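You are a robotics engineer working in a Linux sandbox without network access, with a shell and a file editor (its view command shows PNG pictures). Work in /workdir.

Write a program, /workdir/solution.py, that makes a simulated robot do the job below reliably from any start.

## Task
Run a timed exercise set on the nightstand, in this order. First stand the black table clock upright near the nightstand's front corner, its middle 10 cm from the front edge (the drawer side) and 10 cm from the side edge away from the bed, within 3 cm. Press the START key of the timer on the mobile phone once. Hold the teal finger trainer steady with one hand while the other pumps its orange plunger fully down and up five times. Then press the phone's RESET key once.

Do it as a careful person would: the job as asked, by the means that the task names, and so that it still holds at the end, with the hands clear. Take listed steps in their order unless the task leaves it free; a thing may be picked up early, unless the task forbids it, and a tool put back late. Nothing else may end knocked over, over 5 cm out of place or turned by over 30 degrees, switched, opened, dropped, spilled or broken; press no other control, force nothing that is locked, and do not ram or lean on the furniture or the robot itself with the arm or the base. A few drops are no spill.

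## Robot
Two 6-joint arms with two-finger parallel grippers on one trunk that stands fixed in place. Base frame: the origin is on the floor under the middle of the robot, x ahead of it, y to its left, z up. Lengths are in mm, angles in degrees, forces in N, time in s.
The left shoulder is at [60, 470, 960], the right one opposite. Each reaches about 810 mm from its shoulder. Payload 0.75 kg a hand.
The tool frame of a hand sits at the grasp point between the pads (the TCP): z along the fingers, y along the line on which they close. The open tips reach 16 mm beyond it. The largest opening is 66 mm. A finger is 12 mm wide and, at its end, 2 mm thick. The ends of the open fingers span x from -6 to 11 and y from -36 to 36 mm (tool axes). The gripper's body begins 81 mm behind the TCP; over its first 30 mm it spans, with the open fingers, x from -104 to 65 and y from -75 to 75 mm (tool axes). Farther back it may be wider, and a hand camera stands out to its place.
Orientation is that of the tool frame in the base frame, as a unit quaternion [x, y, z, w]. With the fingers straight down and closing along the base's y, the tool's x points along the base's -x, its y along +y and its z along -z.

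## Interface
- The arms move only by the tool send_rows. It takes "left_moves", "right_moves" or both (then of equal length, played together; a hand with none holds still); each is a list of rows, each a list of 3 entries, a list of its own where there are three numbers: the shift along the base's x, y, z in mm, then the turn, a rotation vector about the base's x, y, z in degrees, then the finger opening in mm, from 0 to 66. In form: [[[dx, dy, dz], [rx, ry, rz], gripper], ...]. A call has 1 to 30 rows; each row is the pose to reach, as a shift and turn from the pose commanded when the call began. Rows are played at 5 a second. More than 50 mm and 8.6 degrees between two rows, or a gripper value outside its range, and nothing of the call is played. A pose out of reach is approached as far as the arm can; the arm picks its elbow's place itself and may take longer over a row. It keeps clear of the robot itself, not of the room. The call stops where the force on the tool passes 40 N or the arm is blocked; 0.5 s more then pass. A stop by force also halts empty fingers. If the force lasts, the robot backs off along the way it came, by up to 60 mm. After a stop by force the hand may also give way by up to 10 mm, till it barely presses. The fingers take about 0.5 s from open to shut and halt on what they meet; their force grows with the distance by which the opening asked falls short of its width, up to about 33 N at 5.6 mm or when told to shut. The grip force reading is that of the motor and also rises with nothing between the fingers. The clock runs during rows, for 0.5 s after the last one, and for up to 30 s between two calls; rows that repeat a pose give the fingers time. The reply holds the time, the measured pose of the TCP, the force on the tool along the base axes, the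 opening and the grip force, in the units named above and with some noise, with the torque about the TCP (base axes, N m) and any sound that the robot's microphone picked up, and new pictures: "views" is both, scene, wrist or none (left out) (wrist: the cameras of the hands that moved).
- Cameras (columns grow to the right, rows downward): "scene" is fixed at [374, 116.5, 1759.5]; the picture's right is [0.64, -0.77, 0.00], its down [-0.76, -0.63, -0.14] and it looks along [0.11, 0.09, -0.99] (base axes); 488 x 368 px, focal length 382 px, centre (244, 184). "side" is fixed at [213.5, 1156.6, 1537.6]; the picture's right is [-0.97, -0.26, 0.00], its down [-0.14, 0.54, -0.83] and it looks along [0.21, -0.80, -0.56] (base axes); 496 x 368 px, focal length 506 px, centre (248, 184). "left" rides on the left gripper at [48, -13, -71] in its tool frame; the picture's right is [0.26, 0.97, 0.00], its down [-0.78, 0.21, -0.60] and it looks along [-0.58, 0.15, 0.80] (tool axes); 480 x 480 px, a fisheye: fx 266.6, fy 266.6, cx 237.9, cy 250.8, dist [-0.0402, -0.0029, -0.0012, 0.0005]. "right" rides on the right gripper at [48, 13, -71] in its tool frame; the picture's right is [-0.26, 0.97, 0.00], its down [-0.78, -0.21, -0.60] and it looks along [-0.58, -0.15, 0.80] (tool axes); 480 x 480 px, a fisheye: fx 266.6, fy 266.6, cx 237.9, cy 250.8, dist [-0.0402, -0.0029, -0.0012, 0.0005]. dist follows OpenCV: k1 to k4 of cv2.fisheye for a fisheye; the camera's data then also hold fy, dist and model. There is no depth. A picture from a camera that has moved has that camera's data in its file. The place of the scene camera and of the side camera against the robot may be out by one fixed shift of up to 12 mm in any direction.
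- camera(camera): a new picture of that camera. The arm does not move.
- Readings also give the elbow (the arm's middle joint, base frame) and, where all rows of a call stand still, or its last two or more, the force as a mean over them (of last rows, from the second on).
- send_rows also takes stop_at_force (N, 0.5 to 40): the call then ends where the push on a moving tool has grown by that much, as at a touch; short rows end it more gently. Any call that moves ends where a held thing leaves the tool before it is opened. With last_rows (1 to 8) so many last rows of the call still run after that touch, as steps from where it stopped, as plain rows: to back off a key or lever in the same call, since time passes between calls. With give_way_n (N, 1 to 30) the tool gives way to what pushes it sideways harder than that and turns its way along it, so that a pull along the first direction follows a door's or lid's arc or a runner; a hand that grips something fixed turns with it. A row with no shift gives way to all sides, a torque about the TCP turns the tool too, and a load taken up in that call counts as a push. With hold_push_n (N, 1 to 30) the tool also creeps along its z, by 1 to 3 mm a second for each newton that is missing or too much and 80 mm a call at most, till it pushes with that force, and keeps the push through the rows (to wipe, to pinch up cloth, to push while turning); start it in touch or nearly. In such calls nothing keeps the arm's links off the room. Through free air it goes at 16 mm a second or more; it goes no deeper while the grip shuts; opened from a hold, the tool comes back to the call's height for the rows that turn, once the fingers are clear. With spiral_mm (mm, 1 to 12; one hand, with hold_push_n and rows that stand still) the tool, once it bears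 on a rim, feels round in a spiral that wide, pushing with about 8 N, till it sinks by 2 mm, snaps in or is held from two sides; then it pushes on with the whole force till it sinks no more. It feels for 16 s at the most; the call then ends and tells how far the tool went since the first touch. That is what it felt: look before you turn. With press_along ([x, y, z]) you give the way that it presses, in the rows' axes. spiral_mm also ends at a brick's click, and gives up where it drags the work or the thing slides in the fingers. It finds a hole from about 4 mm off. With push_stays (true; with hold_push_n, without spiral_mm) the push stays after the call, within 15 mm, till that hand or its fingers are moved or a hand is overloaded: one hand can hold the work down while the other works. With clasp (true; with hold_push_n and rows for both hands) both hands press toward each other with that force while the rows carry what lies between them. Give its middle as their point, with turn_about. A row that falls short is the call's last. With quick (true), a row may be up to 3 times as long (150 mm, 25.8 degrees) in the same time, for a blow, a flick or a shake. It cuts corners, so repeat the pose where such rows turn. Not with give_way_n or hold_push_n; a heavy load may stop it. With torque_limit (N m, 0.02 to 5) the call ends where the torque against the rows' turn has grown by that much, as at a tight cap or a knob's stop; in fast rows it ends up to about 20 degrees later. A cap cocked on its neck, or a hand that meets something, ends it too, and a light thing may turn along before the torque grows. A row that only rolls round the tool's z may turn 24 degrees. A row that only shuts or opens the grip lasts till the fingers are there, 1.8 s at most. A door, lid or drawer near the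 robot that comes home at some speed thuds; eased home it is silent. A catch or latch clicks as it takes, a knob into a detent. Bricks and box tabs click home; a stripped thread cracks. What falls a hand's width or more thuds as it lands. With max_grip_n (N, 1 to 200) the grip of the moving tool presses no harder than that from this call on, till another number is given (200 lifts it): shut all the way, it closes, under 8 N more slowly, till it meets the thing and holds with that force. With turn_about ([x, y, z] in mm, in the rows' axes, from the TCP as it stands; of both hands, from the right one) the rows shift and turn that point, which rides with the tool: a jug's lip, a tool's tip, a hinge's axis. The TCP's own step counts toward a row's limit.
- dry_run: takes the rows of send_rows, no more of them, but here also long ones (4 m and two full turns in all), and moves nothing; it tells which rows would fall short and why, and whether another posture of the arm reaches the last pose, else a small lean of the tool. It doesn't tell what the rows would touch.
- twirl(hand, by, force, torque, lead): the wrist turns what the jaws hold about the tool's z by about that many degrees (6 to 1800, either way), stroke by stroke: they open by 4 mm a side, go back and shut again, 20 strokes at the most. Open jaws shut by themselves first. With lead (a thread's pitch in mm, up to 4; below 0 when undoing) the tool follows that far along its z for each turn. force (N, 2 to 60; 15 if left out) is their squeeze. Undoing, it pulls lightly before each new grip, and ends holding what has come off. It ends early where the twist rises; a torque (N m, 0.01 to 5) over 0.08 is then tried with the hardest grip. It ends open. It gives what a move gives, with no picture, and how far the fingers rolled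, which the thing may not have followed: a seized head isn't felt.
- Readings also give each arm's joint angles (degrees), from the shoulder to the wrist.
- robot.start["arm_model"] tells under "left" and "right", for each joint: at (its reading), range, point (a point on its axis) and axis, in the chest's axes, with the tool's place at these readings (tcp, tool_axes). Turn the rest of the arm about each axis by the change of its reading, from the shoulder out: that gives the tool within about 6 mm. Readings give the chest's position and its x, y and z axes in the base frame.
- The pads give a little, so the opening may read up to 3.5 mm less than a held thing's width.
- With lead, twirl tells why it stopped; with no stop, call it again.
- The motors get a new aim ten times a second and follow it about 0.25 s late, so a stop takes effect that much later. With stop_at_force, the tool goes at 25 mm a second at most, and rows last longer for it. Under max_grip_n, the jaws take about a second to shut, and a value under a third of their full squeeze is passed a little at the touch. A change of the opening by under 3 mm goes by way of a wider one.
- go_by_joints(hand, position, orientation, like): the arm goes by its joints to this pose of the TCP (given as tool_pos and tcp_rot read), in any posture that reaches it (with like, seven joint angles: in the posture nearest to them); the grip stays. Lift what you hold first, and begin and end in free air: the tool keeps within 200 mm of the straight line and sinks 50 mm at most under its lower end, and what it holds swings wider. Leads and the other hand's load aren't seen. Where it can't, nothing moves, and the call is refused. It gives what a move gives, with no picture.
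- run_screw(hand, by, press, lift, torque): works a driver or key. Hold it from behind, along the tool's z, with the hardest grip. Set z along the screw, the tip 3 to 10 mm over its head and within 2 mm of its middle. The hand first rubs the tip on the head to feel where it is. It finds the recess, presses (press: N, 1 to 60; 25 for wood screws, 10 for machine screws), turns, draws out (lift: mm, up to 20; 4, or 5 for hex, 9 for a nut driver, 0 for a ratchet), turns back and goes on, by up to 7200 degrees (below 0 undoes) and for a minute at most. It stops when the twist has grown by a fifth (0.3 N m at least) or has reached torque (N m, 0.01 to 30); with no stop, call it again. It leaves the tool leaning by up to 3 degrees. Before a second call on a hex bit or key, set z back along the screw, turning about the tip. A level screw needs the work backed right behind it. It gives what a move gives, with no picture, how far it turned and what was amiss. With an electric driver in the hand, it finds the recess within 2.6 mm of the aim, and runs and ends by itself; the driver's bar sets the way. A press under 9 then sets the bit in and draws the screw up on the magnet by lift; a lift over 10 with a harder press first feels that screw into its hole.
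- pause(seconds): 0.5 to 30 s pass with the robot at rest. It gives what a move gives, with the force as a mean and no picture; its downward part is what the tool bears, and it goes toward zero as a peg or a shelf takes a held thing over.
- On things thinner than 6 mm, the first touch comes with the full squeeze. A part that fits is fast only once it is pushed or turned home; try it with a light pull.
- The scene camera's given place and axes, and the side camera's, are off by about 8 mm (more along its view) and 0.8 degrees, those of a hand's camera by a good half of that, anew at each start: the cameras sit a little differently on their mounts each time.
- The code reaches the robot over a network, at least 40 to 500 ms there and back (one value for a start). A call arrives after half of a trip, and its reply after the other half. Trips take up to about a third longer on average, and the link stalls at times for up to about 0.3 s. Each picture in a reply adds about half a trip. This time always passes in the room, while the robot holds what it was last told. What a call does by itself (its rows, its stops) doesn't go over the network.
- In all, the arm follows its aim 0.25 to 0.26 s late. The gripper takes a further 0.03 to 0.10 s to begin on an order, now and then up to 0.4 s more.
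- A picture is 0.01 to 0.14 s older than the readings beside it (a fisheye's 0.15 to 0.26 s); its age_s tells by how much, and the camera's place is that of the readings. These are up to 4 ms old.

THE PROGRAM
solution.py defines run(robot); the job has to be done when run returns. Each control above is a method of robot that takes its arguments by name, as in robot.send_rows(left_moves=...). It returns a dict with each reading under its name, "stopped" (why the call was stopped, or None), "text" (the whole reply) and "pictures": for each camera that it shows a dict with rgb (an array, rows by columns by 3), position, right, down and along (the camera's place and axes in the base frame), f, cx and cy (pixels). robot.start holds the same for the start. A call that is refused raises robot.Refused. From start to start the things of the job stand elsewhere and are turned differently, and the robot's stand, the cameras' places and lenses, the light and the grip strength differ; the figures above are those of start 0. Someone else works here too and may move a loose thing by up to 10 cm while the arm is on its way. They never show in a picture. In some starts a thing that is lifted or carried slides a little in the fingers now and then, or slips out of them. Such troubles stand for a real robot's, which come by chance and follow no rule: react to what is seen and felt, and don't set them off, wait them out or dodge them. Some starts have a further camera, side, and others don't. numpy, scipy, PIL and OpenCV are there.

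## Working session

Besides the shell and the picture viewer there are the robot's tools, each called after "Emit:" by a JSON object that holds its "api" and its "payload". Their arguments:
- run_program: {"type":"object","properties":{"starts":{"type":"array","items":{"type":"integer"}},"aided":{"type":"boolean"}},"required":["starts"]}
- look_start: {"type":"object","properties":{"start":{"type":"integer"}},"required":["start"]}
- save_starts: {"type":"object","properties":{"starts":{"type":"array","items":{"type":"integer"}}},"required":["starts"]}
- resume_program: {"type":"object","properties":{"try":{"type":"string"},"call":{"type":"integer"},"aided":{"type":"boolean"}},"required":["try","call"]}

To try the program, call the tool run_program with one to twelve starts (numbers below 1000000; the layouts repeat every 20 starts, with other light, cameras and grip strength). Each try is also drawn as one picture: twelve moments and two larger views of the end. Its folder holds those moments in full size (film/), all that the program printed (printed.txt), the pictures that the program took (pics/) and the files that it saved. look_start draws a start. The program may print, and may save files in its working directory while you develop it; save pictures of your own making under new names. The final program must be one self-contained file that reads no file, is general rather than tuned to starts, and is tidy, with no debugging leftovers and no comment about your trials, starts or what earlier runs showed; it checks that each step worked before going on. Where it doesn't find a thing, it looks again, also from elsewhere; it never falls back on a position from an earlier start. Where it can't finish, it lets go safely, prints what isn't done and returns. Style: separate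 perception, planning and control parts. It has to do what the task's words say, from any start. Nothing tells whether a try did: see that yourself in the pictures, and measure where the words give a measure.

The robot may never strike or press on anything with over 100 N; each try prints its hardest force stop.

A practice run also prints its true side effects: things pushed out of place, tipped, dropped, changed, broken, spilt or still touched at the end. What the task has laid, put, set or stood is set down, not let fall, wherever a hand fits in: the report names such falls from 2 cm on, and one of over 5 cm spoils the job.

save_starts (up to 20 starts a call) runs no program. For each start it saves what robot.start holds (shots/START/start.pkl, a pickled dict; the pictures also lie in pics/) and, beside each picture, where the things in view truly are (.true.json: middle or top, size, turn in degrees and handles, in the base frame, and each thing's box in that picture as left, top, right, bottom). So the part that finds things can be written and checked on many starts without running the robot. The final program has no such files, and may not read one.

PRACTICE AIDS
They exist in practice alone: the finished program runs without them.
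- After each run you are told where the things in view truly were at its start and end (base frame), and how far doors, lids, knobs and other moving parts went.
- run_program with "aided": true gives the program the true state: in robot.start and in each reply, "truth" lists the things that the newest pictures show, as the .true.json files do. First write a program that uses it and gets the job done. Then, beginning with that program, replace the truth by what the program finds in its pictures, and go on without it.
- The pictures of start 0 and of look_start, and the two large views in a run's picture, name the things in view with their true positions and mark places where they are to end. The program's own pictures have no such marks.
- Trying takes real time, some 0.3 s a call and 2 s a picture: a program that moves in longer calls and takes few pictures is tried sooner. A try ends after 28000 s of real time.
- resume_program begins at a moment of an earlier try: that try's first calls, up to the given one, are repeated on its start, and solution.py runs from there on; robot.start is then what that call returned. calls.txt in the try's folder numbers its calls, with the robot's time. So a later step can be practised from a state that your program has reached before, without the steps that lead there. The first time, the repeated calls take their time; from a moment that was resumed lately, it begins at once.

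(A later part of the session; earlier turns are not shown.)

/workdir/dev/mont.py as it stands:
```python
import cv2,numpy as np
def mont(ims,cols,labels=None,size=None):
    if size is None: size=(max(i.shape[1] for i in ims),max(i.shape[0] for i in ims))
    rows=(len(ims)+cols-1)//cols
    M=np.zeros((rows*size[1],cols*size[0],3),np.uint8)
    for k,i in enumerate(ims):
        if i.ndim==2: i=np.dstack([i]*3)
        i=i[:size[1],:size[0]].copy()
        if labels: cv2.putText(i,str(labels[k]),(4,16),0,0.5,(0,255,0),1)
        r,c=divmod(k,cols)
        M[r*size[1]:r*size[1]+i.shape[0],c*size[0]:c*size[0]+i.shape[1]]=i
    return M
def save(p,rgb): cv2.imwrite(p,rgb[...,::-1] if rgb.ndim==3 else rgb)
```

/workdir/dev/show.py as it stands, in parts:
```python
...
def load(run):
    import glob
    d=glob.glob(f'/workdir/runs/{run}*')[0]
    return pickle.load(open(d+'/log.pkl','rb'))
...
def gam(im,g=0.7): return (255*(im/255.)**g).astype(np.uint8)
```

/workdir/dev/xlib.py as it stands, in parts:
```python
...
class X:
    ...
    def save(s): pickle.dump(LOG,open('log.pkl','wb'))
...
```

```bash
cd /workdir && cat src/p3_plan.py src/p4_control.py
```

```text
# =============================================================================
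# Planning: poses of the hands that are in reach and clear of things
# =============================================================================

TIP = np.array([10., 0., 16.])  # the corner of the shut fingers that touches, in the tool frame
GRASP_HEIGHT = 100.
STANDOFF = 80.  # how far from the grasp the open hand takes its last look
HOVER = 30.  # how far above a thing the fingertips take their last look
TRAVEL_HEIGHT = TOP_HEIGHT + CLOCK_HEIGHT + 45
CARRY_LIFT = PLUNGER_TOP + 25
GOAL = np.array([100 - TOP_SIZE[0] / 2, TOP_SIZE[1] / 2 - 100, 0])

# Balls (x, y, z, radius) round a hand, with room for its errors.
FINGER_BALLS = np.array([(6, 1, 10, 7), (3, 4, -5, 13), (1, 9, -25, 21), (5, 12, -52, 30)], float)
BODY_BALLS = np.array([*((5, y, -99, 33) for y in (-54, -27, 0, 27, 54)), (50, 0, -76, 30), (-45, 0, -118, 28),
                       (-82, 0, -106, 36), (0, 0, -140, 42), (0, 0, -190, 46)], float)


def hand_axes(heading, tilt, roll=0):
    """Fingers that lean by tilt from straight down toward heading; unrolled, they close level."""
    return yawed(heading) @ rotation((0, 180 - tilt, 0)) @ yawed(roll)


class Arm:
    """The geometry of one arm."""

    def __init__(self, start, hand):
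        model = start['arm_model'][hand]
        chest = Pose(start['chest position'], np.transpose(start['chest axes']))
        joints = chest.world([model['point'][1], model['point'][3], model['point'][5], model['tcp']])
        self.shoulder = joints[0]
        self.upper_arm, self.forearm, self.hand = np.linalg.norm(np.diff(joints, axis=0), axis=1)

    def heading(self, point):
        return np.degrees(np.arctan2(point[1] - self.shoulder[1], point[0] - self.shoulder[0]))

    def wrist(self, pose):
        return pose.world((0, 0, -self.hand))

    def shoulder_axis(self, pose):
        return unit(np.cross(self.wrist(pose) - self.shoulder, UP))

    def elbow(self, pose):
        span = self.wrist(pose) - self.shoulder
        length = np.linalg.norm(span)
        cosine = (self.upper_arm ** 2 + length ** 2 - self.forearm ** 2) / (2 * self.upper_arm * length)
        turn = rotation(self.shoulder_axis(pose) * np.degrees(np.arccos(min(cosine, 1))))
        return self.shoulder + turn @ unit(span) * self.upper_arm

    def spare_reach(self, pose):
        return self.upper_arm + self.forearm - np.linalg.norm(self.wrist(pose) - self.shoulder)

    def strain(self, pose):
        """A cost for a nearly straight elbow, or for a wrist that is nearly straight or near its stop."""
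        bend = np.degrees(np.arccos(unit(self.wrist(pose) - self.elbow(pose)) @ pose.axes[:, 2]))
        spare = self.spare_reach(pose)
        return 0.2 * max(0, 65 - spare) + 0.6 * max(0, 35 - spare) + 5 * max(0, 10 - spare) + 0.5 * max(0, 18 - bend, 5 * (bend - 95))

    def swung(self, pose, rise):
        """The pose raised by the shoulder joint alone, so that the other joints' friction plays no part."""
        axis, span = self.shoulder_axis(pose), pose.position - self.shoulder
        radius = np.linalg.norm(np.cross(axis, span))
        turn = axis * np.degrees(np.arcsin((span[2] + rise) / radius) - np.arcsin(span[2] / radius))
        return pose.moved(rotation(turn) @ span - span, turn)

    def above(self, pose, height):
        """The pose raised till the fingertips are at that height: swung at first, then drawn back."""
        rise = max(0, height - pose.world(TIP)[2])
        pose = self.swung(pose, min(rise, HOVER))
        return pose.moved(pose.axes[:, 2] * max(0, rise - HOVER) / min(pose.axes[2, 2], -0.6))

    def balls(self, pose, gap=0):
        fingers = [np.c_[finger(FINGER_BALLS[:, :3], gap, side), FINGER_BALLS[:, 3]] for side in (-1, 1)]
        hand = np.vstack([*fingers, BODY_BALLS])
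        forearm = np.linspace(self.wrist(pose), self.elbow(pose), 7)[1:]
        return np.vstack([np.c_[pose.world(hand[:, :3]), hand[:, 3]], np.c_[forearm, np.full(6, 45)]])


def clearance(balls, things, touched=None):
    """The least room between the balls and the things, but for the part that is to be touched."""
    return min((part.distance(thing.local(balls[:, :3])) - balls[:, 3]).min()
               for thing in things for part in thing.parts if part.kind == 'solid' and part is not touched)


def crowding(room):
    return max(0, 12 - room) + 3 * max(0, 2 - room)


def touch_options(scene, hand, arm, points, touched):
    """Ways to come down on one of the points with shut fingers, as (cost, pose, balls), best first."""
    options = []
    for point, aside, tilt, roll in itertools.product(points, range(-60, 61, 20), range(15, 56, 8), (-50, -25, 0, 25, 50)):
        axes = hand_axes(arm.heading(point) + aside, tilt, roll)
        pose = Pose(point - axes @ TIP, axes)
        cost = arm.strain(scene.reading_for(pose, hand)) + 0.04 * abs(aside) + 0.05 * abs(roll) + 0.008 * (tilt - 20) ** 2
        if cost < 40:
            way = [pose, *(arm.above(pose, height) for height in np.linspace(point[2] + HOVER, TRAVEL_HEIGHT, 4))]
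            balls = np.vstack([arm.balls(stage) for stage in way])
            options.append((cost + crowding(clearance(balls, scene.things.values(), touched)), pose, balls))
    return sorted(options, key=lambda option: option[0])


def cheapest(options, what):
    """The plan of the best (cost, plan) option, if it is good enough."""
    cost, plan = min(options, key=lambda option: option[0], default=(np.inf, None))
    if cost > 80:
        raise Failure(f'no clear way in reach to {what}')
    return plan


def plan_key(scene, hand, arm, key):
    """The axes of the hand for pressing the key."""
    options = touch_options(scene, hand, arm, [scene.things['phone'].world(KEYS[key])], PHONE.parts[-1])
    return cheapest([(cost, pose.axes) for cost, pose, _ in options], f'the {key} key')


def plan_exercise(scene, arms, holder, pumper):
    """The spot on the trainer (its own frame) and the axes for holding it, and the axes for pumping."""
    trainer = scene.things['trainer']
    spots = trainer.world(block((-22, 0, 22), (-33, 33), (TRAINER_TOP,)))
    holds = touch_options(scene, holder, arms[holder], spots, TRAINER.parts[0])[:80]
    pumps = touch_options(scene, pumper, arms[pumper], [trainer.world(PLUNGER_TOP * UP)], TRAINER.parts[1])[:80]
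    options = []
    for hold_cost, hold, _ in holds:
        holding = arms[holder].balls(hold)
        for pump_cost, pump, way in pumps:
            pumping = np.vstack([way, arms[pumper].balls(pump.moved(-PLUNGER_TRAVEL * UP))])
            room = (cdist(holding[:, :3], pumping[:, :3]) - holding[:, 3:] - pumping[:, 3]).min()
            options.append((hold_cost + pump_cost + 2 * crowding(room), (trainer.local(hold.world(TIP)), hold.axes, pump.axes)))
    return cheapest(options, 'hold and pump the trainer')


def grasp_pose(clock, heading, tilt):
    """The hand across the clock's thickness, from the end that suits the heading."""
    return Pose(clock.world(GRASP_HEIGHT * UP), hand_axes(heading + wrapped(clock.pose[2] - heading, 180), tilt))


def plan_clock(scene, hand, arm):
    """The heading and tilt for grasping the clock, and the hand's pose for setting it down."""
    clock, nightstand = scene.things['clock'], scene.things['nightstand']
    others = [thing for thing in scene.things.values() if thing is not clock]
    foot = np.c_[filled(level(oblong(91, 57), 5)), np.zeros(len(filled(level(oblong(91, 57), 5))))]
    heading, options = arm.heading(clock.pose), []
    heading += wrapped(clock.pose[2] - heading, 180)
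    for tilt in range(26, 69, 3):
        grasp = grasp_pose(clock, heading, tilt)
        grasp_cost = arm.strain(scene.reading_for(grasp, hand)) + crowding(clearance(arm.balls(grasp, 66), others))
        for offset, aside in itertools.product([(0, 0), *circle(12)[::3]], range(-30, 31, 10)):
            place = nightstand.world(GOAL + (*offset, 0))
            placed = clock.at((*place[:2], arm.heading(place) + aside))
            pose = grasp_pose(placed, placed.pose[2], tilt)
            room = clearance(np.vstack([arm.balls(pose, 66), np.c_[placed.world(foot[:, :3]), foot[:, 3]]]), others)
            cost = arm.strain(scene.reading_for(pose, hand)) + crowding(room) + 0.8 * np.hypot(*offset)
            options.append((grasp_cost + cost + 0.1 * abs(placed.pose[2] - heading) + 0.1 * tilt, (heading, tilt, pose)))
    return cheapest(options, 'move the clock')


# =============================================================================
# Control: moving one hand
# =============================================================================

OPEN, SHUT = 66., 0.
SAG = 32.  # how far a rising arm stays under its command
CLOCK_SAG = 12.  # and how much farther with the clock in the hand


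class Upset(Exception):
    """Something was not as expected; the step has to look again and start over."""


class Hand:
    """Moves one arm. Poses are true ones; commands are in the terms of the arm's readings."""

    def __init__(self, robot, scene, name):
        self.robot, self.scene, self.name = robot, scene, name
        self.arm = Arm(robot.start, name)
        self.reply = robot.start
        self.command = self.reading
        self.opening = OPEN
        self.clicks = 0

    @property
    def reading(self):
        return read_pose(self.reply, self.name)

    @property
    def pose(self):
        return self.scene.true_pose(self.reading, self.name)

    @property
    def tip(self):
        return self.pose.world(TIP)

    @property
    def gap(self):
        return self.reply[self.name + '_finger_gap']

    @property
    def lag(self):
        """How far the hand stays above its command; it grows with the push on what it touches."""
        return self.reading.position[2] - self.command.position[2]

    def command_for(self, pose, rise=0.):
        return self.arm.swung(self.scene.reading_for(pose, self.name), rise)

    def play(self, commands, opening=None, pace=35., rest=1, look=False):
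        """Goes through the commands on straight lines, at pace mm a row."""
        self.opening = self.opening if opening is None else opening
        path = []
        for start, end in zip([self.command, *commands], commands):
            shift, turn = start.to(end)
            count = int(max(np.linalg.norm(shift) / pace, np.linalg.norm(turn) / 7)) + 1
            path += [start.moved(shift * k / count, turn * k / count) for k in range(1, count + 1)]
        path += path[-1:] * rest
        for first in range(0, len(path), 30):
            part = path[first:first + 30]
            rows = [[shift.tolist(), turn.tolist(), self.opening] for shift, turn in map(self.command.to, part)]
            views = 'wrist' if look and first + 30 >= len(path) else 'none'
            self.reply = self.robot.send_rows(**{self.name + '_moves': rows}, views=views)
            self.clicks += str(self.reply.get('heard')).count('click')
            self.command = self.reading if self.reply['stopped'] else part[-1]
            if self.reply['stopped']:
                raise Upset(f"the {self.name} hand was stopped: {self.reply['stopped']}")

    def swing(self, rise, **options):
        self.play([self.arm.swung(self.command, rise)], **options)

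    def travel(self, pose, **options):
        """Rises clear of all things, then goes across to the pose."""
        way = [self.command_for(pose, SAG)]
        if self.tip[2] < TRAVEL_HEIGHT - 20:
            clear = self.arm.above(self.pose, TRAVEL_HEIGHT)
            way[:0] = [self.arm.swung(self.command, self.lag + SAG + 15), self.command_for(clear, SAG)]
        self.play(way, **options)

    def check(self, name):
        """Tracks the named thing in the picture of the last move."""
        if not self.scene.track(self.reply, self.name, name):
            raise Upset(f'the {name} or a thing beside it is not where it was')

    def steer(self, name, miss, tolerance):
        """Shifts the hand, looking each time, till the miss that it measures is small."""
        for _ in range(8):
            self.check(name)
            if np.linalg.norm(miss()) < tolerance:
                return
            if np.linalg.norm(miss()) > 35:
                break
            self.play([self.command.moved(miss())], rest=2, look=True)
        raise Upset(f'the {self.name} hand does not settle at the {name}')

    def hover(self, name, spot, axes):
        """Brings the shut fingertips to where a swing down lands them on the spot of the named thing."""
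        def target():
            return self.scene.things[name].world(spot)

        def above(height):
            return self.arm.above(Pose(target() - axes @ TIP, axes), height)

        def miss():
            return (target() - self.arm.swung(self.pose, target()[2] - self.tip[2]).world(TIP)) * (1, 1, 0)

        self.travel(above(TRAVEL_HEIGHT), opening=SHUT, rest=2, look=True)
        self.check(name)
        self.play([self.command_for(above(target()[2] + height)) for height in (HOVER + 30, HOVER)], rest=2, look=True)
        free_lag = self.lag
        self.steer(name, miss, 2.)
        return free_lag
```

```bash
cd /workdir && cat src/p5_job.py dev/wrap.py dev/build.sh dev/log.py dev/replay.py dev/U.py
```

```text
# =============================================================================
# Control: the job
# =============================================================================

# Poses from which the hands' cameras see the tabletop; the later ones serve for looking again.
LOOKOUTS = [{'left': Pose((300, 370, 1030), hand_axes(-55, 38)), 'right': Pose((340, -80, 1040), hand_axes(45, 27))},
            {'left': Pose((400, 330, 1010), hand_axes(-70, 35)), 'right': Pose((380, -60, 1000), hand_axes(30, 30))},
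            {'left': Pose((260, 260, 1060), hand_axes(-35, 35)), 'right': Pose((400, -130, 1060), hand_axes(70, 32))}]
# Poses in which the open fingers stand out against the wall.
FINGER_CHECKS = {'left': [Pose((340, 330, 1040), hand_axes(heading, 55)) for heading in (-42, -25, -60)],
                 'right': [Pose((370, -130, 1060), hand_axes(heading, 55)) for heading in (10, -5, 25)]}


class Job:
    def __init__(self, robot):
        self.robot, self.scene = robot, Scene()
        self.left, self.right = (Hand(robot, self.scene, name) for name in HANDS)
        self.hands = (self.left, self.right)
        self.strokes = 0

    def calibrate_cameras(self):
        for hand in self.hands:
            best = 0.
            for pose in FINGER_CHECKS[hand.name]:
                hand.travel(pose, opening=OPEN, rest=2, look=True)
                opened = hand.reply
                hand.play([hand.command], opening=SHUT, rest=4, look=True)
                mount, score = camera_mount(opened, hand.reply, hand.name)
                if score > best:
                    self.scene.mounts[hand.name], best = mount, score
                if best > 0.55:
                    break

    def look_around(self):
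        for lookout in LOOKOUTS:
            for hand in self.hands:
                hand.travel(lookout[hand.name], opening=OPEN, rest=2)
            replies = {camera: self.robot.camera(camera=camera) for camera in self.robot.start['pictures']}
            missing = self.scene.survey({camera: {**self.right.reply, **reply} for camera, reply in replies.items()})
            if not missing:
                return
        raise Failure('cannot find the ' + ' and the '.join(missing))

    def attempt(self, step, *arguments):
        """Runs the step; after an upset, it looks around and runs it again."""
        for _ in range(4):
            try:
                return step(*arguments)
            except Upset as upset:
                print(f'Looking again: {upset}.')
                self.look_around()
        raise Failure('too many upsets')

    def clock_miss(self):
        return np.linalg.norm(self.scene.things['clock'].pose[:2] - self.scene.things['nightstand'].world(GOAL)[:2])

    def grasp_clock(self, heading, tilt):
        hand = self.right

        def backed(distance):
            grasp = grasp_pose(self.scene.things['clock'], heading, tilt)
            return grasp.moved(-distance * grasp.axes[:, 2])

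        def miss():
            across = backed(0).axes[:, 1]
            return across * (across @ (backed(0).position - hand.pose.position))

        hand.travel(backed(STANDOFF + 70), opening=OPEN, rest=2, look=True)
        hand.check('clock')
        hand.play([hand.command_for(backed(STANDOFF))], rest=2, look=True)
        hand.steer('clock', miss, 2.)
        hand.play([hand.command.moved(*hand.pose.to(backed(0)))], pace=15, rest=2, look=True)
        hand.play([hand.command], opening=SHUT, rest=5, look=True)
        if not 38 < hand.gap < 58:
            raise Upset('the fingers did not close on the clock')

    def move_clock(self):
        hand = self.right
        if self.clock_miss() < 20:
            return
        heading, tilt, place = plan_clock(self.scene, hand.name, hand.arm)
        self.grasp_clock(heading, tilt)
        grasp = hand.pose
        held_at = grasp.local(self.scene.things['clock'].world(GRASP_HEIGHT * UP))
        upright_grasp = grasp_pose(self.scene.things['clock'], heading, tilt)
        place = Pose(place.position - place.axes @ held_at, place.axes @ upright_grasp.axes.T @ grasp.axes)
        sag = SAG + CLOCK_SAG
        hand.play([hand.arm.swung(hand.command, sag), hand.command_for(grasp.moved(CARRY_LIFT * UP), sag)], pace=20, look=True)
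        over = hand.arm.above(place, place.world(TIP)[2] + CARRY_LIFT)
        hand.play([hand.command_for(over, sag)], pace=25, look=True)
        hand.play([hand.command_for(place, 35)], pace=15, rest=2, look=True)
        for _ in range(8):
            hand.swing(-6, pace=4, rest=2)
        hand.play([hand.command], opening=OPEN, rest=3, look=True)
        self.look_around()
        if self.clock_miss() > 20:
            raise Upset('the clock stands off its place')

    def press_key(self, key):
        hand = self.left
        axes = plan_key(self.scene, hand.name, hand.arm, key)
        free_lag = hand.hover('phone', KEYS[key], axes)
        hand.clicks = 0
        while not hand.clicks and hand.lag < free_lag + 25:
            hand.swing(-max(hand.tip[2] - TOP_HEIGHT - KEYS[key][2], 4), pace=10, rest=1)
        hand.swing(hand.lag + SAG + HOVER, rest=2, look=True)
        if not hand.clicks:
            raise Upset(f'the {key} key did not click')

    def exercise(self):
        holder, pumper = self.right, self.left
        spot, holding, pumping = plan_exercise(self.scene, {hand.name: hand.arm for hand in self.hands}, holder.name, pumper.name)
        pumper.travel(LOOKOUTS[0][pumper.name])
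        free_lag = holder.hover('trainer', spot, holding)
        while holder.lag < free_lag + 22:
            holder.swing(-max(holder.tip[2] - TOP_HEIGHT - TRAINER_TOP, 8), pace=10)
        holder.play([holder.command], look=True)
        free_lag = pumper.hover('trainer', PLUNGER_TOP * UP, pumping)
        while pumper.lag < free_lag + 30:
            pumper.swing(-max(pumper.tip[2] - TOP_HEIGHT - PLUNGER_TOP, 6), pace=10)
        pumper.play([pumper.command], look=True)
        stroke = pumper.lag + SAG + PLUNGER_TRAVEL + 8
        for k in range(4):
            pumper.swing(stroke, look=k == 0)
            pumper.swing(-stroke, pace=20, look=k == 3)
        pumper.swing(stroke + 20, look=True)
        pumper.travel(LOOKOUTS[0][pumper.name])
        holder.travel(LOOKOUTS[0][holder.name], look=True)

    def run(self):
        self.calibrate_cameras()
        self.look_around()
        self.attempt(self.move_clock)
        self.attempt(self.press_key, 'START')
        self.attempt(self.exercise)
        self.attempt(self.press_key, 'RESET')
        self.left.travel(LOOKOUTS[0]['left'])


def run(robot):
    Job(robot).run()


# ---- development logging ----
import pickle, sys, time, traceback
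LOG = []
class Spy:
    def __init__(self, robot):
        self._r = robot; self.start = robot.start; self.Refused = robot.Refused; LOG.append(('start', robot.start))
    def __getattr__(self, name):
        f = getattr(self._r, name)
        def call(**kw):
            fr = sys._getframe(1); names = []; hand = None; job = None
            while fr is not None and not (fr.f_code.co_name == 'run' and 'robot' in fr.f_locals):
                me = fr.f_locals.get('self')
                if isinstance(me, Hand) and hand is None: hand = me; part = fr.f_locals.get('part')
                if isinstance(me, Job): job = me
                if fr.f_code.co_name not in ('play', 'attempt', '<dictcomp>', 'run'): names.append(fr.f_code.co_name)
                fr = fr.f_back
            r = f(**kw); d = dict(r); d['kw'] = kw
            if job:
                d['things'] = {n: t.pose.copy() for n, t in job.scene.things.items()}
                d['errors'] = dict(job.scene.errors); d['mounts'] = dict(job.scene.mounts)
            if hand and name == 'send_rows': d['hand'] = hand.name; d['cmd'] = (part[-1].position, part[-1].axes)
            LOG.append(('/'.join(names[::-1]), d))
            return r
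        return call
_run = run
def run(robot):
    try: _run(Spy(robot))
    except Exception: traceback.print_exc(file=sys.stdout)
    finally: pickle.dump(LOG, open('log.pkl', 'wb'))
cd /workdir; if [ "$1" = final ]; then cat src/p*.py > solution.py; else cat src/p*.py dev/wrap.py $1 > solution.py; fi; python -m py_compile solution.py && wc -l solution.py; rm -rf __pycache__
from U import *
def show(run,pat='',lo=0,hi=999):
    import re
    for i,(tag,r) in enumerate(load(run)):
        if 'hand' not in r or not re.search(pat,tag) or not lo<=i<=hi: continue
        h=r['hand']; p=read_pose(r,h); e=r['errors'][h]; tp=p.moved(e[:3],e[3:]); c=Pose(*r['cmd']); d,w=c.to(p)
        f=lambda v,k=1:' '.join(f'{x:6.{k}f}' for x in v)
        heard=[l for l in r['text'].split('\n') if 'heard' in l]
        now=[f"{t['name'][:9]}={t['now']}" for t in r.get('truth',[]) if t.get('now')]
        print(f"{i:3d} {r['time']:5.1f} {tag[-24:]:24s} {h[0]} tip{f(tp.world(TIP))} |lag{f(d)} |F{f(r[h+'_contact_force'],0)} g{r[h+'_finger_gap']:.1f}",*heard,*now,r['stopped'] or '','P' if r.get('pictures') else '')
if __name__=='__main__': show(sys.argv[1],*sys.argv[2:3],*map(int,sys.argv[3:]))
from U import *
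def scene_at(r):
    sc=Scene(); sc.errors=dict(r['errors']); sc.mounts=dict(r['mounts'])
    sc.things={m.name:m.at(r['things'][m.name]) for m in(PHONE,TRAINER,NIGHTSTAND,CLOCK) if m.name in r['things']}; return sc
def overlay(r,h):
    sc=scene_at(r); v=sc.view(r,h,True); th=list(sc.things.values()); fit([v],th,[],(24,16,10,6,4,3))
    return draw(v,th),f"{v.error.round(1)} "+' '.join(f"{t.name[:3]} {agreement([v],t,th):.2f}/{points_in_view(v,t,th)}" for t in th)
if __name__=='__main__':
    L=load(sys.argv[1]); ims=[];lab=[]
    for i in map(int,sys.argv[2:]):
        tag,r=L[i]; im,s=overlay(r,r['hand']); print(i,tag,s); ims.append(im); lab.append(i)
    save('dev/a.png',mont(ims,min(4,len(ims)),lab))
from V import *
MOUNTS=pickle.load(open('dev/mounts.pkl','rb'))
def mkview(p,r,c,mount=np.zeros(6)):
    pos,A=camera_pose(p)
    if c in('scene','side'): v=View(p,pos,A,pos,np.zeros(6),[9,9,11,.6,.6,.6])
    else:
        t=read_pose(r,c); R=t.axes
        v=View(p,pos+R@mount[:3],R@rotation(mount[3:])@R.T@A,t.position,np.zeros(6),[6,6,6,3,3,3])
        for s in finger_shapes(r[c+'_finger_gap']): v.blank(t.world(filled(s)),4)
    v.name=c
    return v
def truth_of(run):
    T={}
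    for tag,r in load(run):
        for t in r.get('truth',[]): T[t['name']]=t
    return T
def true_poses(T):
    f=lambda k:np.array((*T[k]['centre'][:2],T[k]['yaw']))
    top=np.array(T['nightstand top']['top'][:2])+np.array([.7071,-.7071])*158.9+np.array([.7071,.7071])*15.7
    return dict(nightstand=np.array((*top,45)),phone=f('mobile phone'),trainer=f('finger press trainer'),clock=f('table clock'))
def draw(v,things,k=1):
    im=cv2.resize(gam(v.image.clip(0,255)),None,fx=k,fy=k); im[cv2.resize(v.usable,None,fx=k,fy=k)==0]//=2
    for t in things:
        m=matched_outline(v,t,things,3)
        if m is None: continue
        for p,o,c in zip(m[1],m[3],m[4]): cv2.circle(im,(int((p[0]+.5)*k),int((p[1]+.5)*k)),1,(0,255,0) if c*np.exp(-(o/1.8)**2)>.4 else (255,0,0),-1 if k>1 else 0)
    return im
```

```bash
cd /workdir && ls runs dev && python dev/log.py runs/010_start0 'press_key' 2>&1 | head -50; cat dev/show.py; cat runs/010_start0/calls.txt | sed -n 25,45p
```

```text
dev:
U.py
V.py
a.png
build.sh
cam.py
fingercal.py
kin.py
log.py
m0.png
m9.png
mont.py
mounts.pkl
plot.py
replay.py
shape.pkl
shapecal.py
shapes.py
show.py
t.py
tplan.py
truth.py
wrap.py
x1.py
x2.py
x3.py
x4.py
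xlib.py

runs:
002_start0
003_start0
003_start20
004_start0
005_start1
005_start3
005_start5
005_start6
006_start13
006_start14
006_start16
006_start17
006_start18
006_start19
006_start2
006_start4
006_start7
006_start9
007_start0
008_start0
009_start0
010_start0
Traceback (most recent call last):
  File "/workdir/dev/log.py", line 11, in <module>
    if __name__=='__main__': show(sys.argv[1],*sys.argv[2:3],*map(int,sys.argv[3:]))
                             ~~~~^^^^^^^^^^^^^^^^^^^^^^^^^^^^^^^^^^^^^^^^^^^^^^^^^^^
  File "/workdir/dev/log.py", line 4, in show
    for i,(tag,r) in enumerate(load(run)):
                               ~~~~^^^^^
  File "/workdir/dev/show.py", line 5, in load
    d=glob.glob(f'/workdir/runs/{run}*')[0]
      ~~~~~~~~~~~~~~~~~~~~~~~~~~~~~~~~~~^^^
IndexError: list index out of range
import sys,pickle; sys.path.insert(0,'/workdir/dev')
from mont import *
def load(run):
    import glob
    d=glob.glob(f'/workdir/runs/{run}*')[0]
    return pickle.load(open(d+'/log.pkl','rb'))
def pics(run,cams=('left','right')):
    return [(tag,c,p,r) for tag,r in load(run) for c,p in r.get('pictures',{}).items() if c in cams]
def gam(im,g=0.7): return (255*(im/255.)**g).astype(np.uint8)
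25 53.6 s send_rows
26 56.1 s send_rows
27 57.6 s send_rows
28 61.1 s send_rows
29 61.3 s camera
30 61.7 s camera
31 62.0 s camera
32 62.4 s camera
33 72.1 s send_rows
34 74.9 s send_rows
35 76.4 s send_rows
36 78.3 s send_rows
37 79.5 s send_rows
38 81.0 s send_rows
39 87.2 s send_rows
40 90.1 s send_rows
41 92.7 s send_rows
42 94.3 s send_rows
43 96.0 s send_rows
44 97.2 s send_rows
45 98.3 s send_rows
```

```bash
cd /workdir && python dev/log.py 010_start0 'press_key' 2>&1 | head -50; python - <<'E'
import sys; sys.path.insert(0,'dev')
from show import *
L=load('010_start0')
for i in (36,37,38):
    print(i,L[i][0]); print(L[i][1]['text'][-900:]); print(L[i][1].get('truth'))
E
cat runs/010_start0/printed.txt; ls runs/010_start0
```

```text
 33  72.1 press_key/hover/travel   l tip 531.7  154.2  945.6 |lag   0.8    4.0    0.5 |F   -14     11     -1 g0.0  P
 34  74.9 press_key/hover          l tip 604.3  103.0  776.0 |lag  -1.8    3.7    0.5 |F   -17     12      2 g0.0  P
 35  76.4 press_key/hover/steer    l tip 606.7   99.5  775.8 |lag  -2.5    3.5    0.0 |F   -19     13      4 g0.0  P
 36  78.3 press_key/swing          l tip 600.0  103.6  746.8 |lag  -2.1    2.8    1.3 |F   -10      6      6 g0.0  
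 37  79.5 press_key/swing          l tip 599.4  103.5  745.8 |lag  -1.6    2.0    4.3 |F    -3      2      7 g0.0 heard: click phone sta=1.0  
 38  81.0 press_key/swing          l tip 608.4   97.0  776.3 |lag  -6.8    5.3  -31.5 |F    -2      1     -8 g0.0  P
 72 148.1 press_key/hover/travel   l tip 548.9  213.3  945.2 |lag  -3.3    0.6   -0.1 |F    -8      4      2 g0.0  P
 73 150.9 press_key/hover          l tip 624.7  123.9  774.9 |lag  -2.4    2.0   -0.7 |F   -18      9      6 g0.0  P
 74 152.4 press_key/hover/steer    l tip 626.7  119.0  775.2 |lag  -3.5    0.5   -0.2 |F   -19      9      6 g0.0  P
 75 154.0 press_key/hover/steer    l tip 628.0  119.6  774.8 |lag  -3.7   -0.4   -0.3 |F   -13      5      5 g0.0  P
 76 155.9 press_key/swing          l tip 621.8  123.5  748.1 |lag  -2.2    0.3    2.4 |F    -4      2      5 g0.0  
 77 157.0 press_key/swing          l tip 621.5  123.6  746.1 |lag  -1.4   -0.0    4.4 |F    -4      1      7 g0.0 heard: click phone res=0.6  
 78 158.6 press_key/swing          l tip 629.8  120.4  777.7 |lag  -8.4    4.4  -30.5 |F    -1     -1     -9 g0.0 heard: click  P
36 press_key/swing
time: 78.3
left_tool_pos: [601.1, 101.5, 767.9]
left_tcp_rot: [0.281, 0.917, -0.091, 0.269]
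left_contact_force: [-9.7, 6.2, 5.9]
left_wrist_torque: [-0.08, -0.1, 0.0]
left_finger_gap: 0.0
left_gripper_force: 26.0
left_joint angles: [34.0, 56.0, 0.0, 62.3, 2.0, 28.7, -1.7]
left_elbow: [293.1, 312.2, 1077.9]
right_tool_pos: [333.7, -80.0, 1064.6]
right_tcp_rot: [-0.369, 0.895, 0.115, 0.224]
right_contact_force: [3.4, 5.1, -0.8]
right_wrist_torque: [0.02, 0.04, -0.03]
right_finger_gap: 65.4
right_gripper_force: 0.1
right_joint angles: [56.3, 4.0, 0.0, 89.1, -3.9, 58.0, 12.6]
right_elbow: [102.2, -402.0, 1255.0]
left joints allow a turn about the tool's z of: [170.0, -170.0]
chest position: [0.1, 0.0, 960.2]
chest axes: [[1.0, 0.0, 0.0], [0.0, 1.0, 0.0], [0.0, 0.0, 1.0]]
[{'name': 'table clock', 'centre': [411.0, 132.0, 802.0], 'size': [92.0, 58.0, 135.0], 'yaw': -140.0, 'tilt': 0, 'foot_top_z': [735.0, 870.0]}, {'name': 'nightstand top', 'top': [559.0, 262.0, 735.0], 'size': [560.0, 180.0], 'yaw': -135.0}, {'name': 'phone start key', 'centre': [600.0, 101.0, 745.0], 'handles': [[600.0, 101.0, 746.0]], 'moves': 'slides', 'axis': [0.0, 0.0, -1.0], 'now': -0.0, 'shut_open': [0.0, 1.0]}, {'name': 'finger press trainer', 'centre': [503.0, 47.0, 752.0], 'size': [75.0, 95.0, 34.0], 'yaw': -123.0, 'tilt': 0, 'foot_top_z': [735.0, 769.0]}, {'name': 'trainer plunger', 'centre': [503.0, 47.0, 788.0], 'handles': [[503.0, 47.0, 800.0]], 'moves': 'slides', 'axis': [0.0, 0.0, -1.0], 'now': -0.0, 'shut_open': [0.0, 15.0]}, {'name': 'phone reset key', 'centre': [620.0, 121.0, 745.0], 'handles': [[620.0, 121.0, 746.0]], 'moves': 'slides', 'axis': [0.0, 0.0, -1.0], 'now': -0.0, 'shut_open': [0.0, 1.0]}, {'name': 'mobile phone', 'centre': [573.0, 148.0, 740.0], 'size': [134.0, 67.0, 10.0], 'yaw': -45.0, 'tilt': 0, 'foot_top_z': [735.0, 745.0]}, {'name': 'bedside lamp switch', 'centre':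 [709.0, 197.0, 782.0], 'moves': 'slides', 'axis': [0.0, 0.0, -1.0], 'now': -0.0, 'shut_open': [0.0, 4.0]}, {'name': 'top nightstand drawer', 'centre': [622.0, 218.0, 600.0], 'handles': [[485.0, 354.0, 629.0]], 'moves': 'slides', 'axis': [-0.71, 0.71, 0.0], 'now': 0.0, 'shut_open': [0.0, 330.0]}, {'name': 'bedside lamp', 'centre': [799.0, 177.0, 1132.0], 'size': [436.0, 436.0, 794.0], 'yaw': -135.0, 'tilt': 0, 'foot_top_z': [735.0, 1529.0]}]
37 press_key/swing
time: 79.5
left_tool_pos: [600.6, 101.4, 766.9]
left_tcp_rot: [0.281, 0.917, -0.091, 0.268]
left_contact_force: [-3.0, 2.2, 6.7]
left_wrist_torque: [0.29, 0.24, -0.04]
left_finger_gap: 0.0
left_gripper_force: 26.5
left_joint angles: [34.0, 56.2, 0.0, 62.3, 2.1, 28.7, -1.7]
left_elbow: [293.1, 312.2, 1077.9]
right_tool_pos: [333.7, -80.0, 1064.8]
right_tcp_rot: [-0.369, 0.895, 0.115, 0.224]
right_contact_force: [3.5, 4.0, -0.8]
right_wrist_torque: [0.05, 0.06, -0.01]
right_finger_gap: 65.4
right_gripper_force: 0.0
right_joint angles: [56.3, 3.9, 0.0, 89.1, -3.9, 58.0, 12.6]
right_elbow: [102.2, -402.0, 1255.0]
left joints allow a turn about the tool's z of: [170.0, -170.0]
chest position: [0.1, 0.0, 960.2]
chest axes: [[1.0, 0.0, 0.0], [0.0, 1.0, 0.0], [0.0, 0.0, 1.0]]
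heard: click
[{'name': 'table clock', 'centre': [411.0, 132.0, 802.0], 'size': [92.0, 58.0, 135.0], 'yaw': -140.0, 'tilt': 0, 'foot_top_z': [735.0, 870.0]}, {'name': 'nightstand top', 'top': [559.0, 262.0, 735.0], 'size': [560.0, 180.0], 'yaw': -135.0}, {'name': 'phone start key', 'centre': [600.0, 101.0, 744.0], 'handles': [[600.0, 101.0, 745.0]], 'moves': 'slides', 'axis': [0.0, 0.0, -1.0], 'now': 1.0, 'shut_open': [0.0, 1.0]}, {'name': 'finger press trainer', 'centre': [503.0, 47.0, 752.0], 'size': [75.0, 95.0, 34.0], 'yaw': -123.0, 'tilt': 0, 'foot_top_z': [735.0, 769.0]}, {'name': 'trainer plunger', 'centre': [503.0, 47.0, 788.0], 'handles': [[503.0, 47.0, 800.0]], 'moves': 'slides', 'axis': [0.0, 0.0, -1.0], 'now': -0.0, 'shut_open': [0.0, 15.0]}, {'name': 'phone reset key', 'centre': [620.0, 121.0, 745.0], 'handles': [[620.0, 121.0, 746.0]], 'moves': 'slides', 'axis': [0.0, 0.0, -1.0], 'now': -0.0, 'shut_open': [0.0, 1.0]}, {'name': 'mobile phone', 'centre': [573.0, 148.0, 740.0], 'size': [134.0, 67.0, 10.0], 'yaw': -45.0, 'tilt': 0, 'foot_top_z': [735.0, 745.0]}, {'name': 'bedside lamp switch', 'centre': [709.0, 197.0, 782.0], 'moves': 'slides', 'axis': [0.0, 0.0, -1.0], 'now': -0.0, 'shut_open': [0.0, 4.0]}, {'name': 'top nightstand drawer', 'centre': [622.0, 218.0, 600.0], 'handles': [[485.0, 354.0, 629.0]], 'moves': 'slides', 'axis': [-0.71, 0.71, 0.0], 'now': 0.0, 'shut_open': [0.0, 330.0]}, {'name': 'bedside lamp', 'centre': [799.0, 177.0, 1132.0], 'size': [436.0, 436.0, 794.0], 'yaw': -135.0, 'tilt': 0, 'foot_top_z': [735.0, 1529.0]}]
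38 press_key/swing
time: 81.0
left_tool_pos: [608.9, 95.4, 797.4]
left_tcp_rot: [0.279, 0.911, -0.098, 0.287]
left_contact_force: [-1.9, 1.3, -7.9]
left_mean force: [-0.18, 0.32, -8.94]
left_wrist_torque: [-0.13, -0.33, -0.04]
left_finger_gap: 0.0
left_gripper_force: 26.2
left_joint angles: [34.0, 54.0, 0.0, 61.2, 2.3, 29.6, -1.7]
left_elbow: [289.9, 318.4, 1085.7]
right_tool_pos: [333.7, -80.0, 1065.0]
right_tcp_rot: [-0.369, 0.894, 0.116, 0.225]
right_contact_force: [3.4, 5.2, -0.2]
right_mean force: [3.31, 4.88, -0.88]
right_wrist_torque: [0.04, 0.04, -0.02]
right_finger_gap: 65.4
right_gripper_force: 0.1
right_joint angles: [56.3, 3.9, 0.0, 89.1, -3.9, 58.0, 12.6]
right_elbow: [104.1, -406.7, 1254.9]
left joints allow a turn about the tool's z of: [170.0, -170.0]
chest position: [0.1, 0.0, 960.2]
chest axes: [[1.0, 0.0, 0.0], [0.0, 1.0, 0.0], [0.0, 0.0, 1.0]]
[{'name': 'table clock', 'centre': [411.0, 132.0, 802.0], 'size': [92.0, 58.0, 135.0], 'yaw': -140.0, 'tilt': 0, 'foot_top_z': [735.0, 870.0]}, {'name': 'nightstand top', 'top': [559.0, 262.0, 735.0], 'size': [560.0, 180.0], 'yaw': -135.0}, {'name': 'phone start key', 'centre': [600.0, 101.0, 745.0], 'handles': [[600.0, 101.0, 746.0]], 'moves': 'slides', 'axis': [0.0, 0.0, -1.0], 'now': -0.0, 'shut_open': [0.0, 1.0]}, {'name': 'finger press trainer', 'centre': [503.0, 47.0, 752.0], 'size': [75.0, 95.0, 34.0], 'yaw': -123.0, 'tilt': 0, 'foot_top_z': [735.0, 769.0]}, {'name': 'trainer plunger', 'centre': [503.0, 47.0, 788.0], 'handles': [[503.0, 47.0, 800.0]], 'moves': 'slides', 'axis': [0.0, 0.0, -1.0], 'now': -0.0, 'shut_open': [0.0, 15.0]}, {'name': 'phone reset key', 'centre': [620.0, 121.0, 745.0], 'handles': [[620.0, 121.0, 746.0]], 'moves': 'slides', 'axis': [0.0, 0.0, -1.0], 'now': -0.0, 'shut_open': [0.0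, 1.0]}, {'name': 'mobile phone', 'centre': [573.0, 148.0, 740.0], 'size': [134.0, 67.0, 10.0], 'yaw': -45.0, 'tilt': 0, 'foot_top_z': [735.0, 745.0]}, {'name': 'bedside lamp switch', 'centre': [709.0, 197.0, 782.0], 'moves': 'slides', 'axis': [0.0, 0.0, -1.0], 'now': -0.0, 'shut_open': [0.0, 4.0]}, {'name': 'top nightstand drawer', 'centre': [622.0, 218.0, 600.0], 'handles': [[485.0, 354.0, 629.0]], 'moves': 'slides', 'axis': [-0.71, 0.71, 0.0], 'now': 0.0, 'shut_open': [0.0, 330.0]}, {'name': 'bedside lamp', 'centre': [799.0, 177.0, 1132.0], 'size': [436.0, 436.0, 794.0], 'yaw': -135.0, 'tilt': 0, 'foot_top_z': [735.0, 1529.0]}]
calls.txt
film
film.png
log.pkl
pics
printed.txt
solution.py
```

```bash
cd /workdir && cat dev/x4.py | head -80; python - <<'E'
import sys; sys.path.insert(0,'dev')
from show import *
L=load('004_start0')
for i,(tag,r) in enumerate(L):
    if 'left_tool_pos' in r:
        print(i,tag,r['time'],r['left_tool_pos'],r['left_contact_force'],r.get('heard'),[ (t['name'][:6],t['now']) for t in r.get('truth',[]) if t.get('now')], list(r.get('pictures',{})))
E
```

```text
def run(robot):
    x=X(robot)
    for h in('left','right'): x.cmd[h]=(x.cmd[h][0],frame(0,0))
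    try:
        t=T(robot.start)
        def up(r): t.update(T(r))
        LA=([320,250,1070],frame(-45,24),66); RA=([340,-80,1080],frame(45,28),66)
        up(both(x,LA,RA,'both','survey'))
        if 'side' in robot.start['pictures']: x.cam('side','survey')
        LB=([370,260,1060],frame(-45,55),66); RB=([370,-130,1090],frame(10,55),66)
        both(x,LB,RB,'wrist','fin66')
        both(x,LB[:2]+(30,),RB[:2]+(30,),'wrist','fin30',hold=4)
        both(x,LB[:2]+(0,),RB[:2]+(0,),'wrist','fin0',hold=4)
        ck=np.array(t['table clock']['centre']); ck[2]=838; R=frame(31,45)
        LC=([320,280,1020],frame(-45,30),66)
        up(both(x,LC,(ck-R[:,2]*130+[0,0,30],R,66),'wrist','c130'))
        ck=np.array(t['table clock']['centre']); ck[2]=838
        x.go('right',ck-R[:,2]*75+[0,0,25],views='wrist',tag='c70')
        x.go('right',ck-R[:,2]*180+[0,0,80])
        tr=np.array(t['finger press trainer']['centre'])
        x.go('right',tr+[-70,-80,220],frame(48,35),gap=0,views='wrist',tag='rtr')
        x.go('right',*RA[:2])
        key=np.array(t['phone start key']['centre']); R=frame(-35,25)
        up(x.go('left',key+[-15,10,130],R,gap=0,views='wrist',tag='k130'))
        key=np.array(t['phone start key']['centre'])
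        x.go('left',key+[5,-5,60],R,views='wrist',tag='k60')
        x.go('left',tr+[0,40,210],frame(-95,30),views='wrist',tag='ltr')
    finally: x.save()
0 start 0.0 [369.7, 195.7, 986.8] [-0.5, -0.2, 0.0] None [] ['scene', 'right', 'left', 'side']
1 go 1.9 [330.8, 299.8, 998.6] [12.1, -8.4, 1.8] None [] []
2 go 4.6 [399.9, 249.0, 1008.1] [-0.6, -1.3, 5.2] None [] []
3 fin66 6.4 [400.0, 249.1, 1007.5] [-0.7, -0.3, 3.8] None [] ['left']
4 fin50 8.4 [399.8, 249.9, 1006.4] [-3.5, -0.6, 0.9] None [] ['left']
5 fin33 10.4 [400.2, 249.9, 1006.8] [-3.0, -1.2, 3.7] None [] ['left']
6 fin16 12.5 [399.9, 250.2, 1005.5] [-3.3, -1.3, 2.2] None [] ['left']
7 fin0 14.5 [400.8, 250.5, 1006.3] [1.1, 2.8, 3.5] None [] ['left']
8 go 17.0 [542.3, 160.5, 882.7] [-15.8, 8.0, -1.1] None [] []
9 k60 18.7 [602.0, 99.4, 823.5] [-24.9, 15.1, 1.4] None [] ['left']
10 k35 19.9 [603.2, 98.9, 801.4] [5.8, -3.9, 4.1] None [] ['left']
11 k20 21.0 [603.0, 98.6, 782.2] [-20.4, 14.0, 4.6] None [] ['left']
12 k15 22.0 [603.3, 98.0, 777.5] [-21.7, 14.8, 4.1] None [] []
13 k10 23.0 [604.0, 96.9, 773.9] [-13.6, 9.7, 4.8] None [] ['left']
14 k5 24.0 [605.3, 96.0, 772.0] [4.0, -2.0, 5.6] None [] []
15 k0 24.9 [604.7, 96.5, 766.2] [-16.5, 11.3, 8.0] click [('phone ', 1.0)] ['left']
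16 k-5 26.0 [605.5, 95.7, 766.0] [-16.0, 11.0, 10.5] click [('phone ', 1.0)] []
17 k-10 26.9 [606.9, 94.8, 765.8] [-20.4, 13.0, 13.4] None [] ['left']
18 k-15 27.9 [607.4, 94.5, 765.6] [-19.1, 12.6, 17.3] None [] []
19 k-20 28.9 [609.1, 93.2, 765.4] [-21.0, 14.5, 22.5] None [] ['left']
20 k-25 29.9 [610.0, 92.3, 765.3] [-22.7, 14.9, 24.5] None [] []
21 k-30 31.4 [612.7, 90.3, 766.5] [5.5, -4.0, 0.1] None [] ['left']
22 k-35 32.6 [615.5, 88.8, 765.6] [5.3, -3.4, 21.8] None [] []
23 k-40 33.5 [616.4, 88.3, 765.8] [1.2, 0.2, 18.7] None [] ['left']
24 u-30 34.6 [616.6, 88.1, 766.1] [12.3, -7.2, 13.5] None [] ['left']
25 u-15 35.6 [615.1, 89.4, 766.4] [22.7, -14.8, 2.6] None [] []
26 u0 36.5 [609.6, 92.1, 766.4] [22.4, -14.8, -3.2] click, click [('phone ', 1.0)] ['left']
27 u15 37.8 [603.6, 95.4, 766.4] [25.7, -15.7, -6.9] click, click [] []
28 u30 38.8 [600.6, 97.5, 771.8] [12.0, -7.4, -8.4] None [] ['left']
29 u45 39.9 [600.3, 97.5, 784.4] [0.6, -0.9, -7.6] None [] []
30 u60 40.8 [602.0, 96.5, 799.4] [1.8, -1.1, -8.2] None [] ['left']
31 p90 42.9 [489.7, 63.8, 894.5] [17.4, -15.7, -3.6] None [] ['scene', 'left']
32 p40 44.4 [509.2, 45.6, 866.5] [-14.4, 13.7, 1.6] None [] ['left']
33 p20 45.4 [512.0, 43.1, 852.5] [0.8, -1.9, 5.0] None [] ['left']
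34 p15 46.5 [512.2, 42.8, 846.0] [2.1, -1.8, 6.0] None [] ['left']
35 p10 47.5 [512.2, 42.8, 841.5] [2.6, -1.8, 6.6] None [] ['left']
36 p5 48.6 [512.0, 42.1, 836.9] [2.7, -1.8, 5.9] None [] ['left']
37 p0 49.6 [512.0, 42.0, 832.5] [2.6, -1.3, 6.2] None [] ['left']
38 p-5 50.7 [511.6, 41.8, 827.5] [2.5, -1.9, 6.2] None [] ['left']
39 p-10 51.7 [511.8, 42.0, 821.9] [2.8, -2.0, 5.3] None [] ['left']
40 p-15 52.7 [512.3, 41.4, 820.4] [0.9, -0.5, 7.8] None [] ['left']
41 p-20 53.8 [512.5, 41.1, 818.1] [1.2, -1.0, 9.7] None [('traine', 2.5)] ['left']
42 p-30 54.8 [512.9, 41.2, 812.6] [-0.1, 0.9, 13.4] None [('traine', 7.8)] ['left']
43 p-40 55.9 [513.7, 40.3, 806.5] [-5.2, 5.6, 16.8] None [('traine', 13.9)] ['left']
44 p-50 56.9 [516.1, 38.7, 806.1] [-4.4, 4.6, 25.0] None [('traine', 15.0)] ['left']
45 p-60 57.9 [519.3, 36.6, 808.0] [-19.2, 18.9, 28.7] None [('traine', 15.0)] ['left']
46 p-70 59.0 [521.9, 34.9, 815.2] [-4.5, 3.7, 5.8] None [('traine', 9.2)] ['left']
47 p-80 60.5 [524.3, 30.7, 790.7] [2.6, 0.3, 29.2] None [('traine', 15.0)] ['left']
48 pu-60 61.5 [522.3, 32.3, 790.9] [17.4, -14.6, 11.2] None [('traine', 15.0)] ['left']
49 pu-45 62.5 [517.1, 36.2, 793.0] [16.1, -14.1, 7.6] None [('traine', 12.6)] ['left']
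50 pu-30 63.6 [511.8, 40.1, 794.4] [15.4, -12.3, 2.3] None [('traine', 7.2)] ['left']
51 pu-15 64.6 [508.2, 42.5, 796.4] [12.3, -11.0, -2.9] None [('traine', 1.9)] ['left']
52 pu0 65.7 [504.2, 45.7, 798.3] [13.9, -13.0, -8.4] None [] ['left']
53 pu15 66.7 [502.6, 47.1, 809.6] [10.0, -9.8, -8.3] None [] ['left']
54 pu30 67.8 [501.2, 48.2, 821.1] [1.0, -0.1, -9.2] None [] ['left']
55 pu45 68.8 [501.8, 47.3, 835.9] [-0.3, -0.5, -8.5] None [] ['left']
56 pu60 69.9 [502.9, 46.3, 851.4] [0.8, 1.0, -8.4] None [] ['left']
57 after 71.7 [557.9, 147.6, 882.5] [-20.1, 10.6, -0.3] None [] ['scene', 'left']
```

```bash
cd /workdir && cat dev/t.py | head -60; cat dev/V.py; cat dev/mont.py
```

```text
from replay import *
L=load('010_start0'); ims=[];lab=[]
for i in (33,35,38,48,72,73,75,78):
    r=L[i][1]; sc=scene_at(r); v=sc.view(r,'left',True); th=list(sc.things.values()); fit([v],th,[],(24,16,10,6,4,3))
    x,y=np.meshgrid(np.arange(-70,70,.3),np.arange(36,-36,-.3)); P=sc.things['phone'].world(np.stack([x,y,0*x+9.5],-1))
    ims.append(v.colours(v.project(P)).clip(0,255).astype(np.uint8)); lab.append(f"{i} t={r['time']}")
r=L[72][1]; c=cv2.resize(gam(r['pictures']['left']['rgb'][:120,60:293],.6),None,fx=2,fy=2); ims.append(c); lab.append('72')
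r=L[75][1]; c=cv2.resize(gam(r['pictures']['left']['rgb'][60:180,:233],.6),None,fx=2,fy=2); ims.append(c); lab.append('75')
save('dev/a.png',mont(ims,4,lab))
import sys,glob; sys.path.insert(0,'/workdir/dev')
from show import *
for f in sorted(glob.glob('/workdir/src/p[0-3]*.py')): exec(compile(open(f).read(),f,'exec'))
np.set_printoptions(suppress=True,linewidth=200,precision=2)
import cv2,numpy as np
def mont(ims,cols,labels=None,size=None):
    if size is None: size=(max(i.shape[1] for i in ims),max(i.shape[0] for i in ims))
    rows=(len(ims)+cols-1)//cols
    M=np.zeros((rows*size[1],cols*size[0],3),np.uint8)
    for k,i in enumerate(ims):
        if i.ndim==2: i=np.dstack([i]*3)
        i=i[:size[1],:size[0]].copy()
        if labels: cv2.putText(i,str(labels[k]),(4,16),0,0.5,(0,255,0),1)
        r,c=divmod(k,cols)
        M[r*size[1]:r*size[1]+i.shape[0],c*size[0]:c*size[0]+i.shape[1]]=i
    return M
def save(p,rgb): cv2.imwrite(p,rgb[...,::-1] if rgb.ndim==3 else rgb)
```

```bash
cd /workdir && python - <<'E'
import sys; sys.path.insert(0,'dev')
from show import *
L=load('004_start0'); ims=[];lab=[]
for i in (13,15,17,19,21,23,24,26,28,30,31,57):
    r=L[i][1]; ims.append(cv2.resize(gam(r['pictures']['left']['rgb']),None,fx=.75,fy=.75)); lab.append(f"{i} t={r['time']}")
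save('dev/a.png',mont(ims,4,lab))
E
```

```text
(no output)
```

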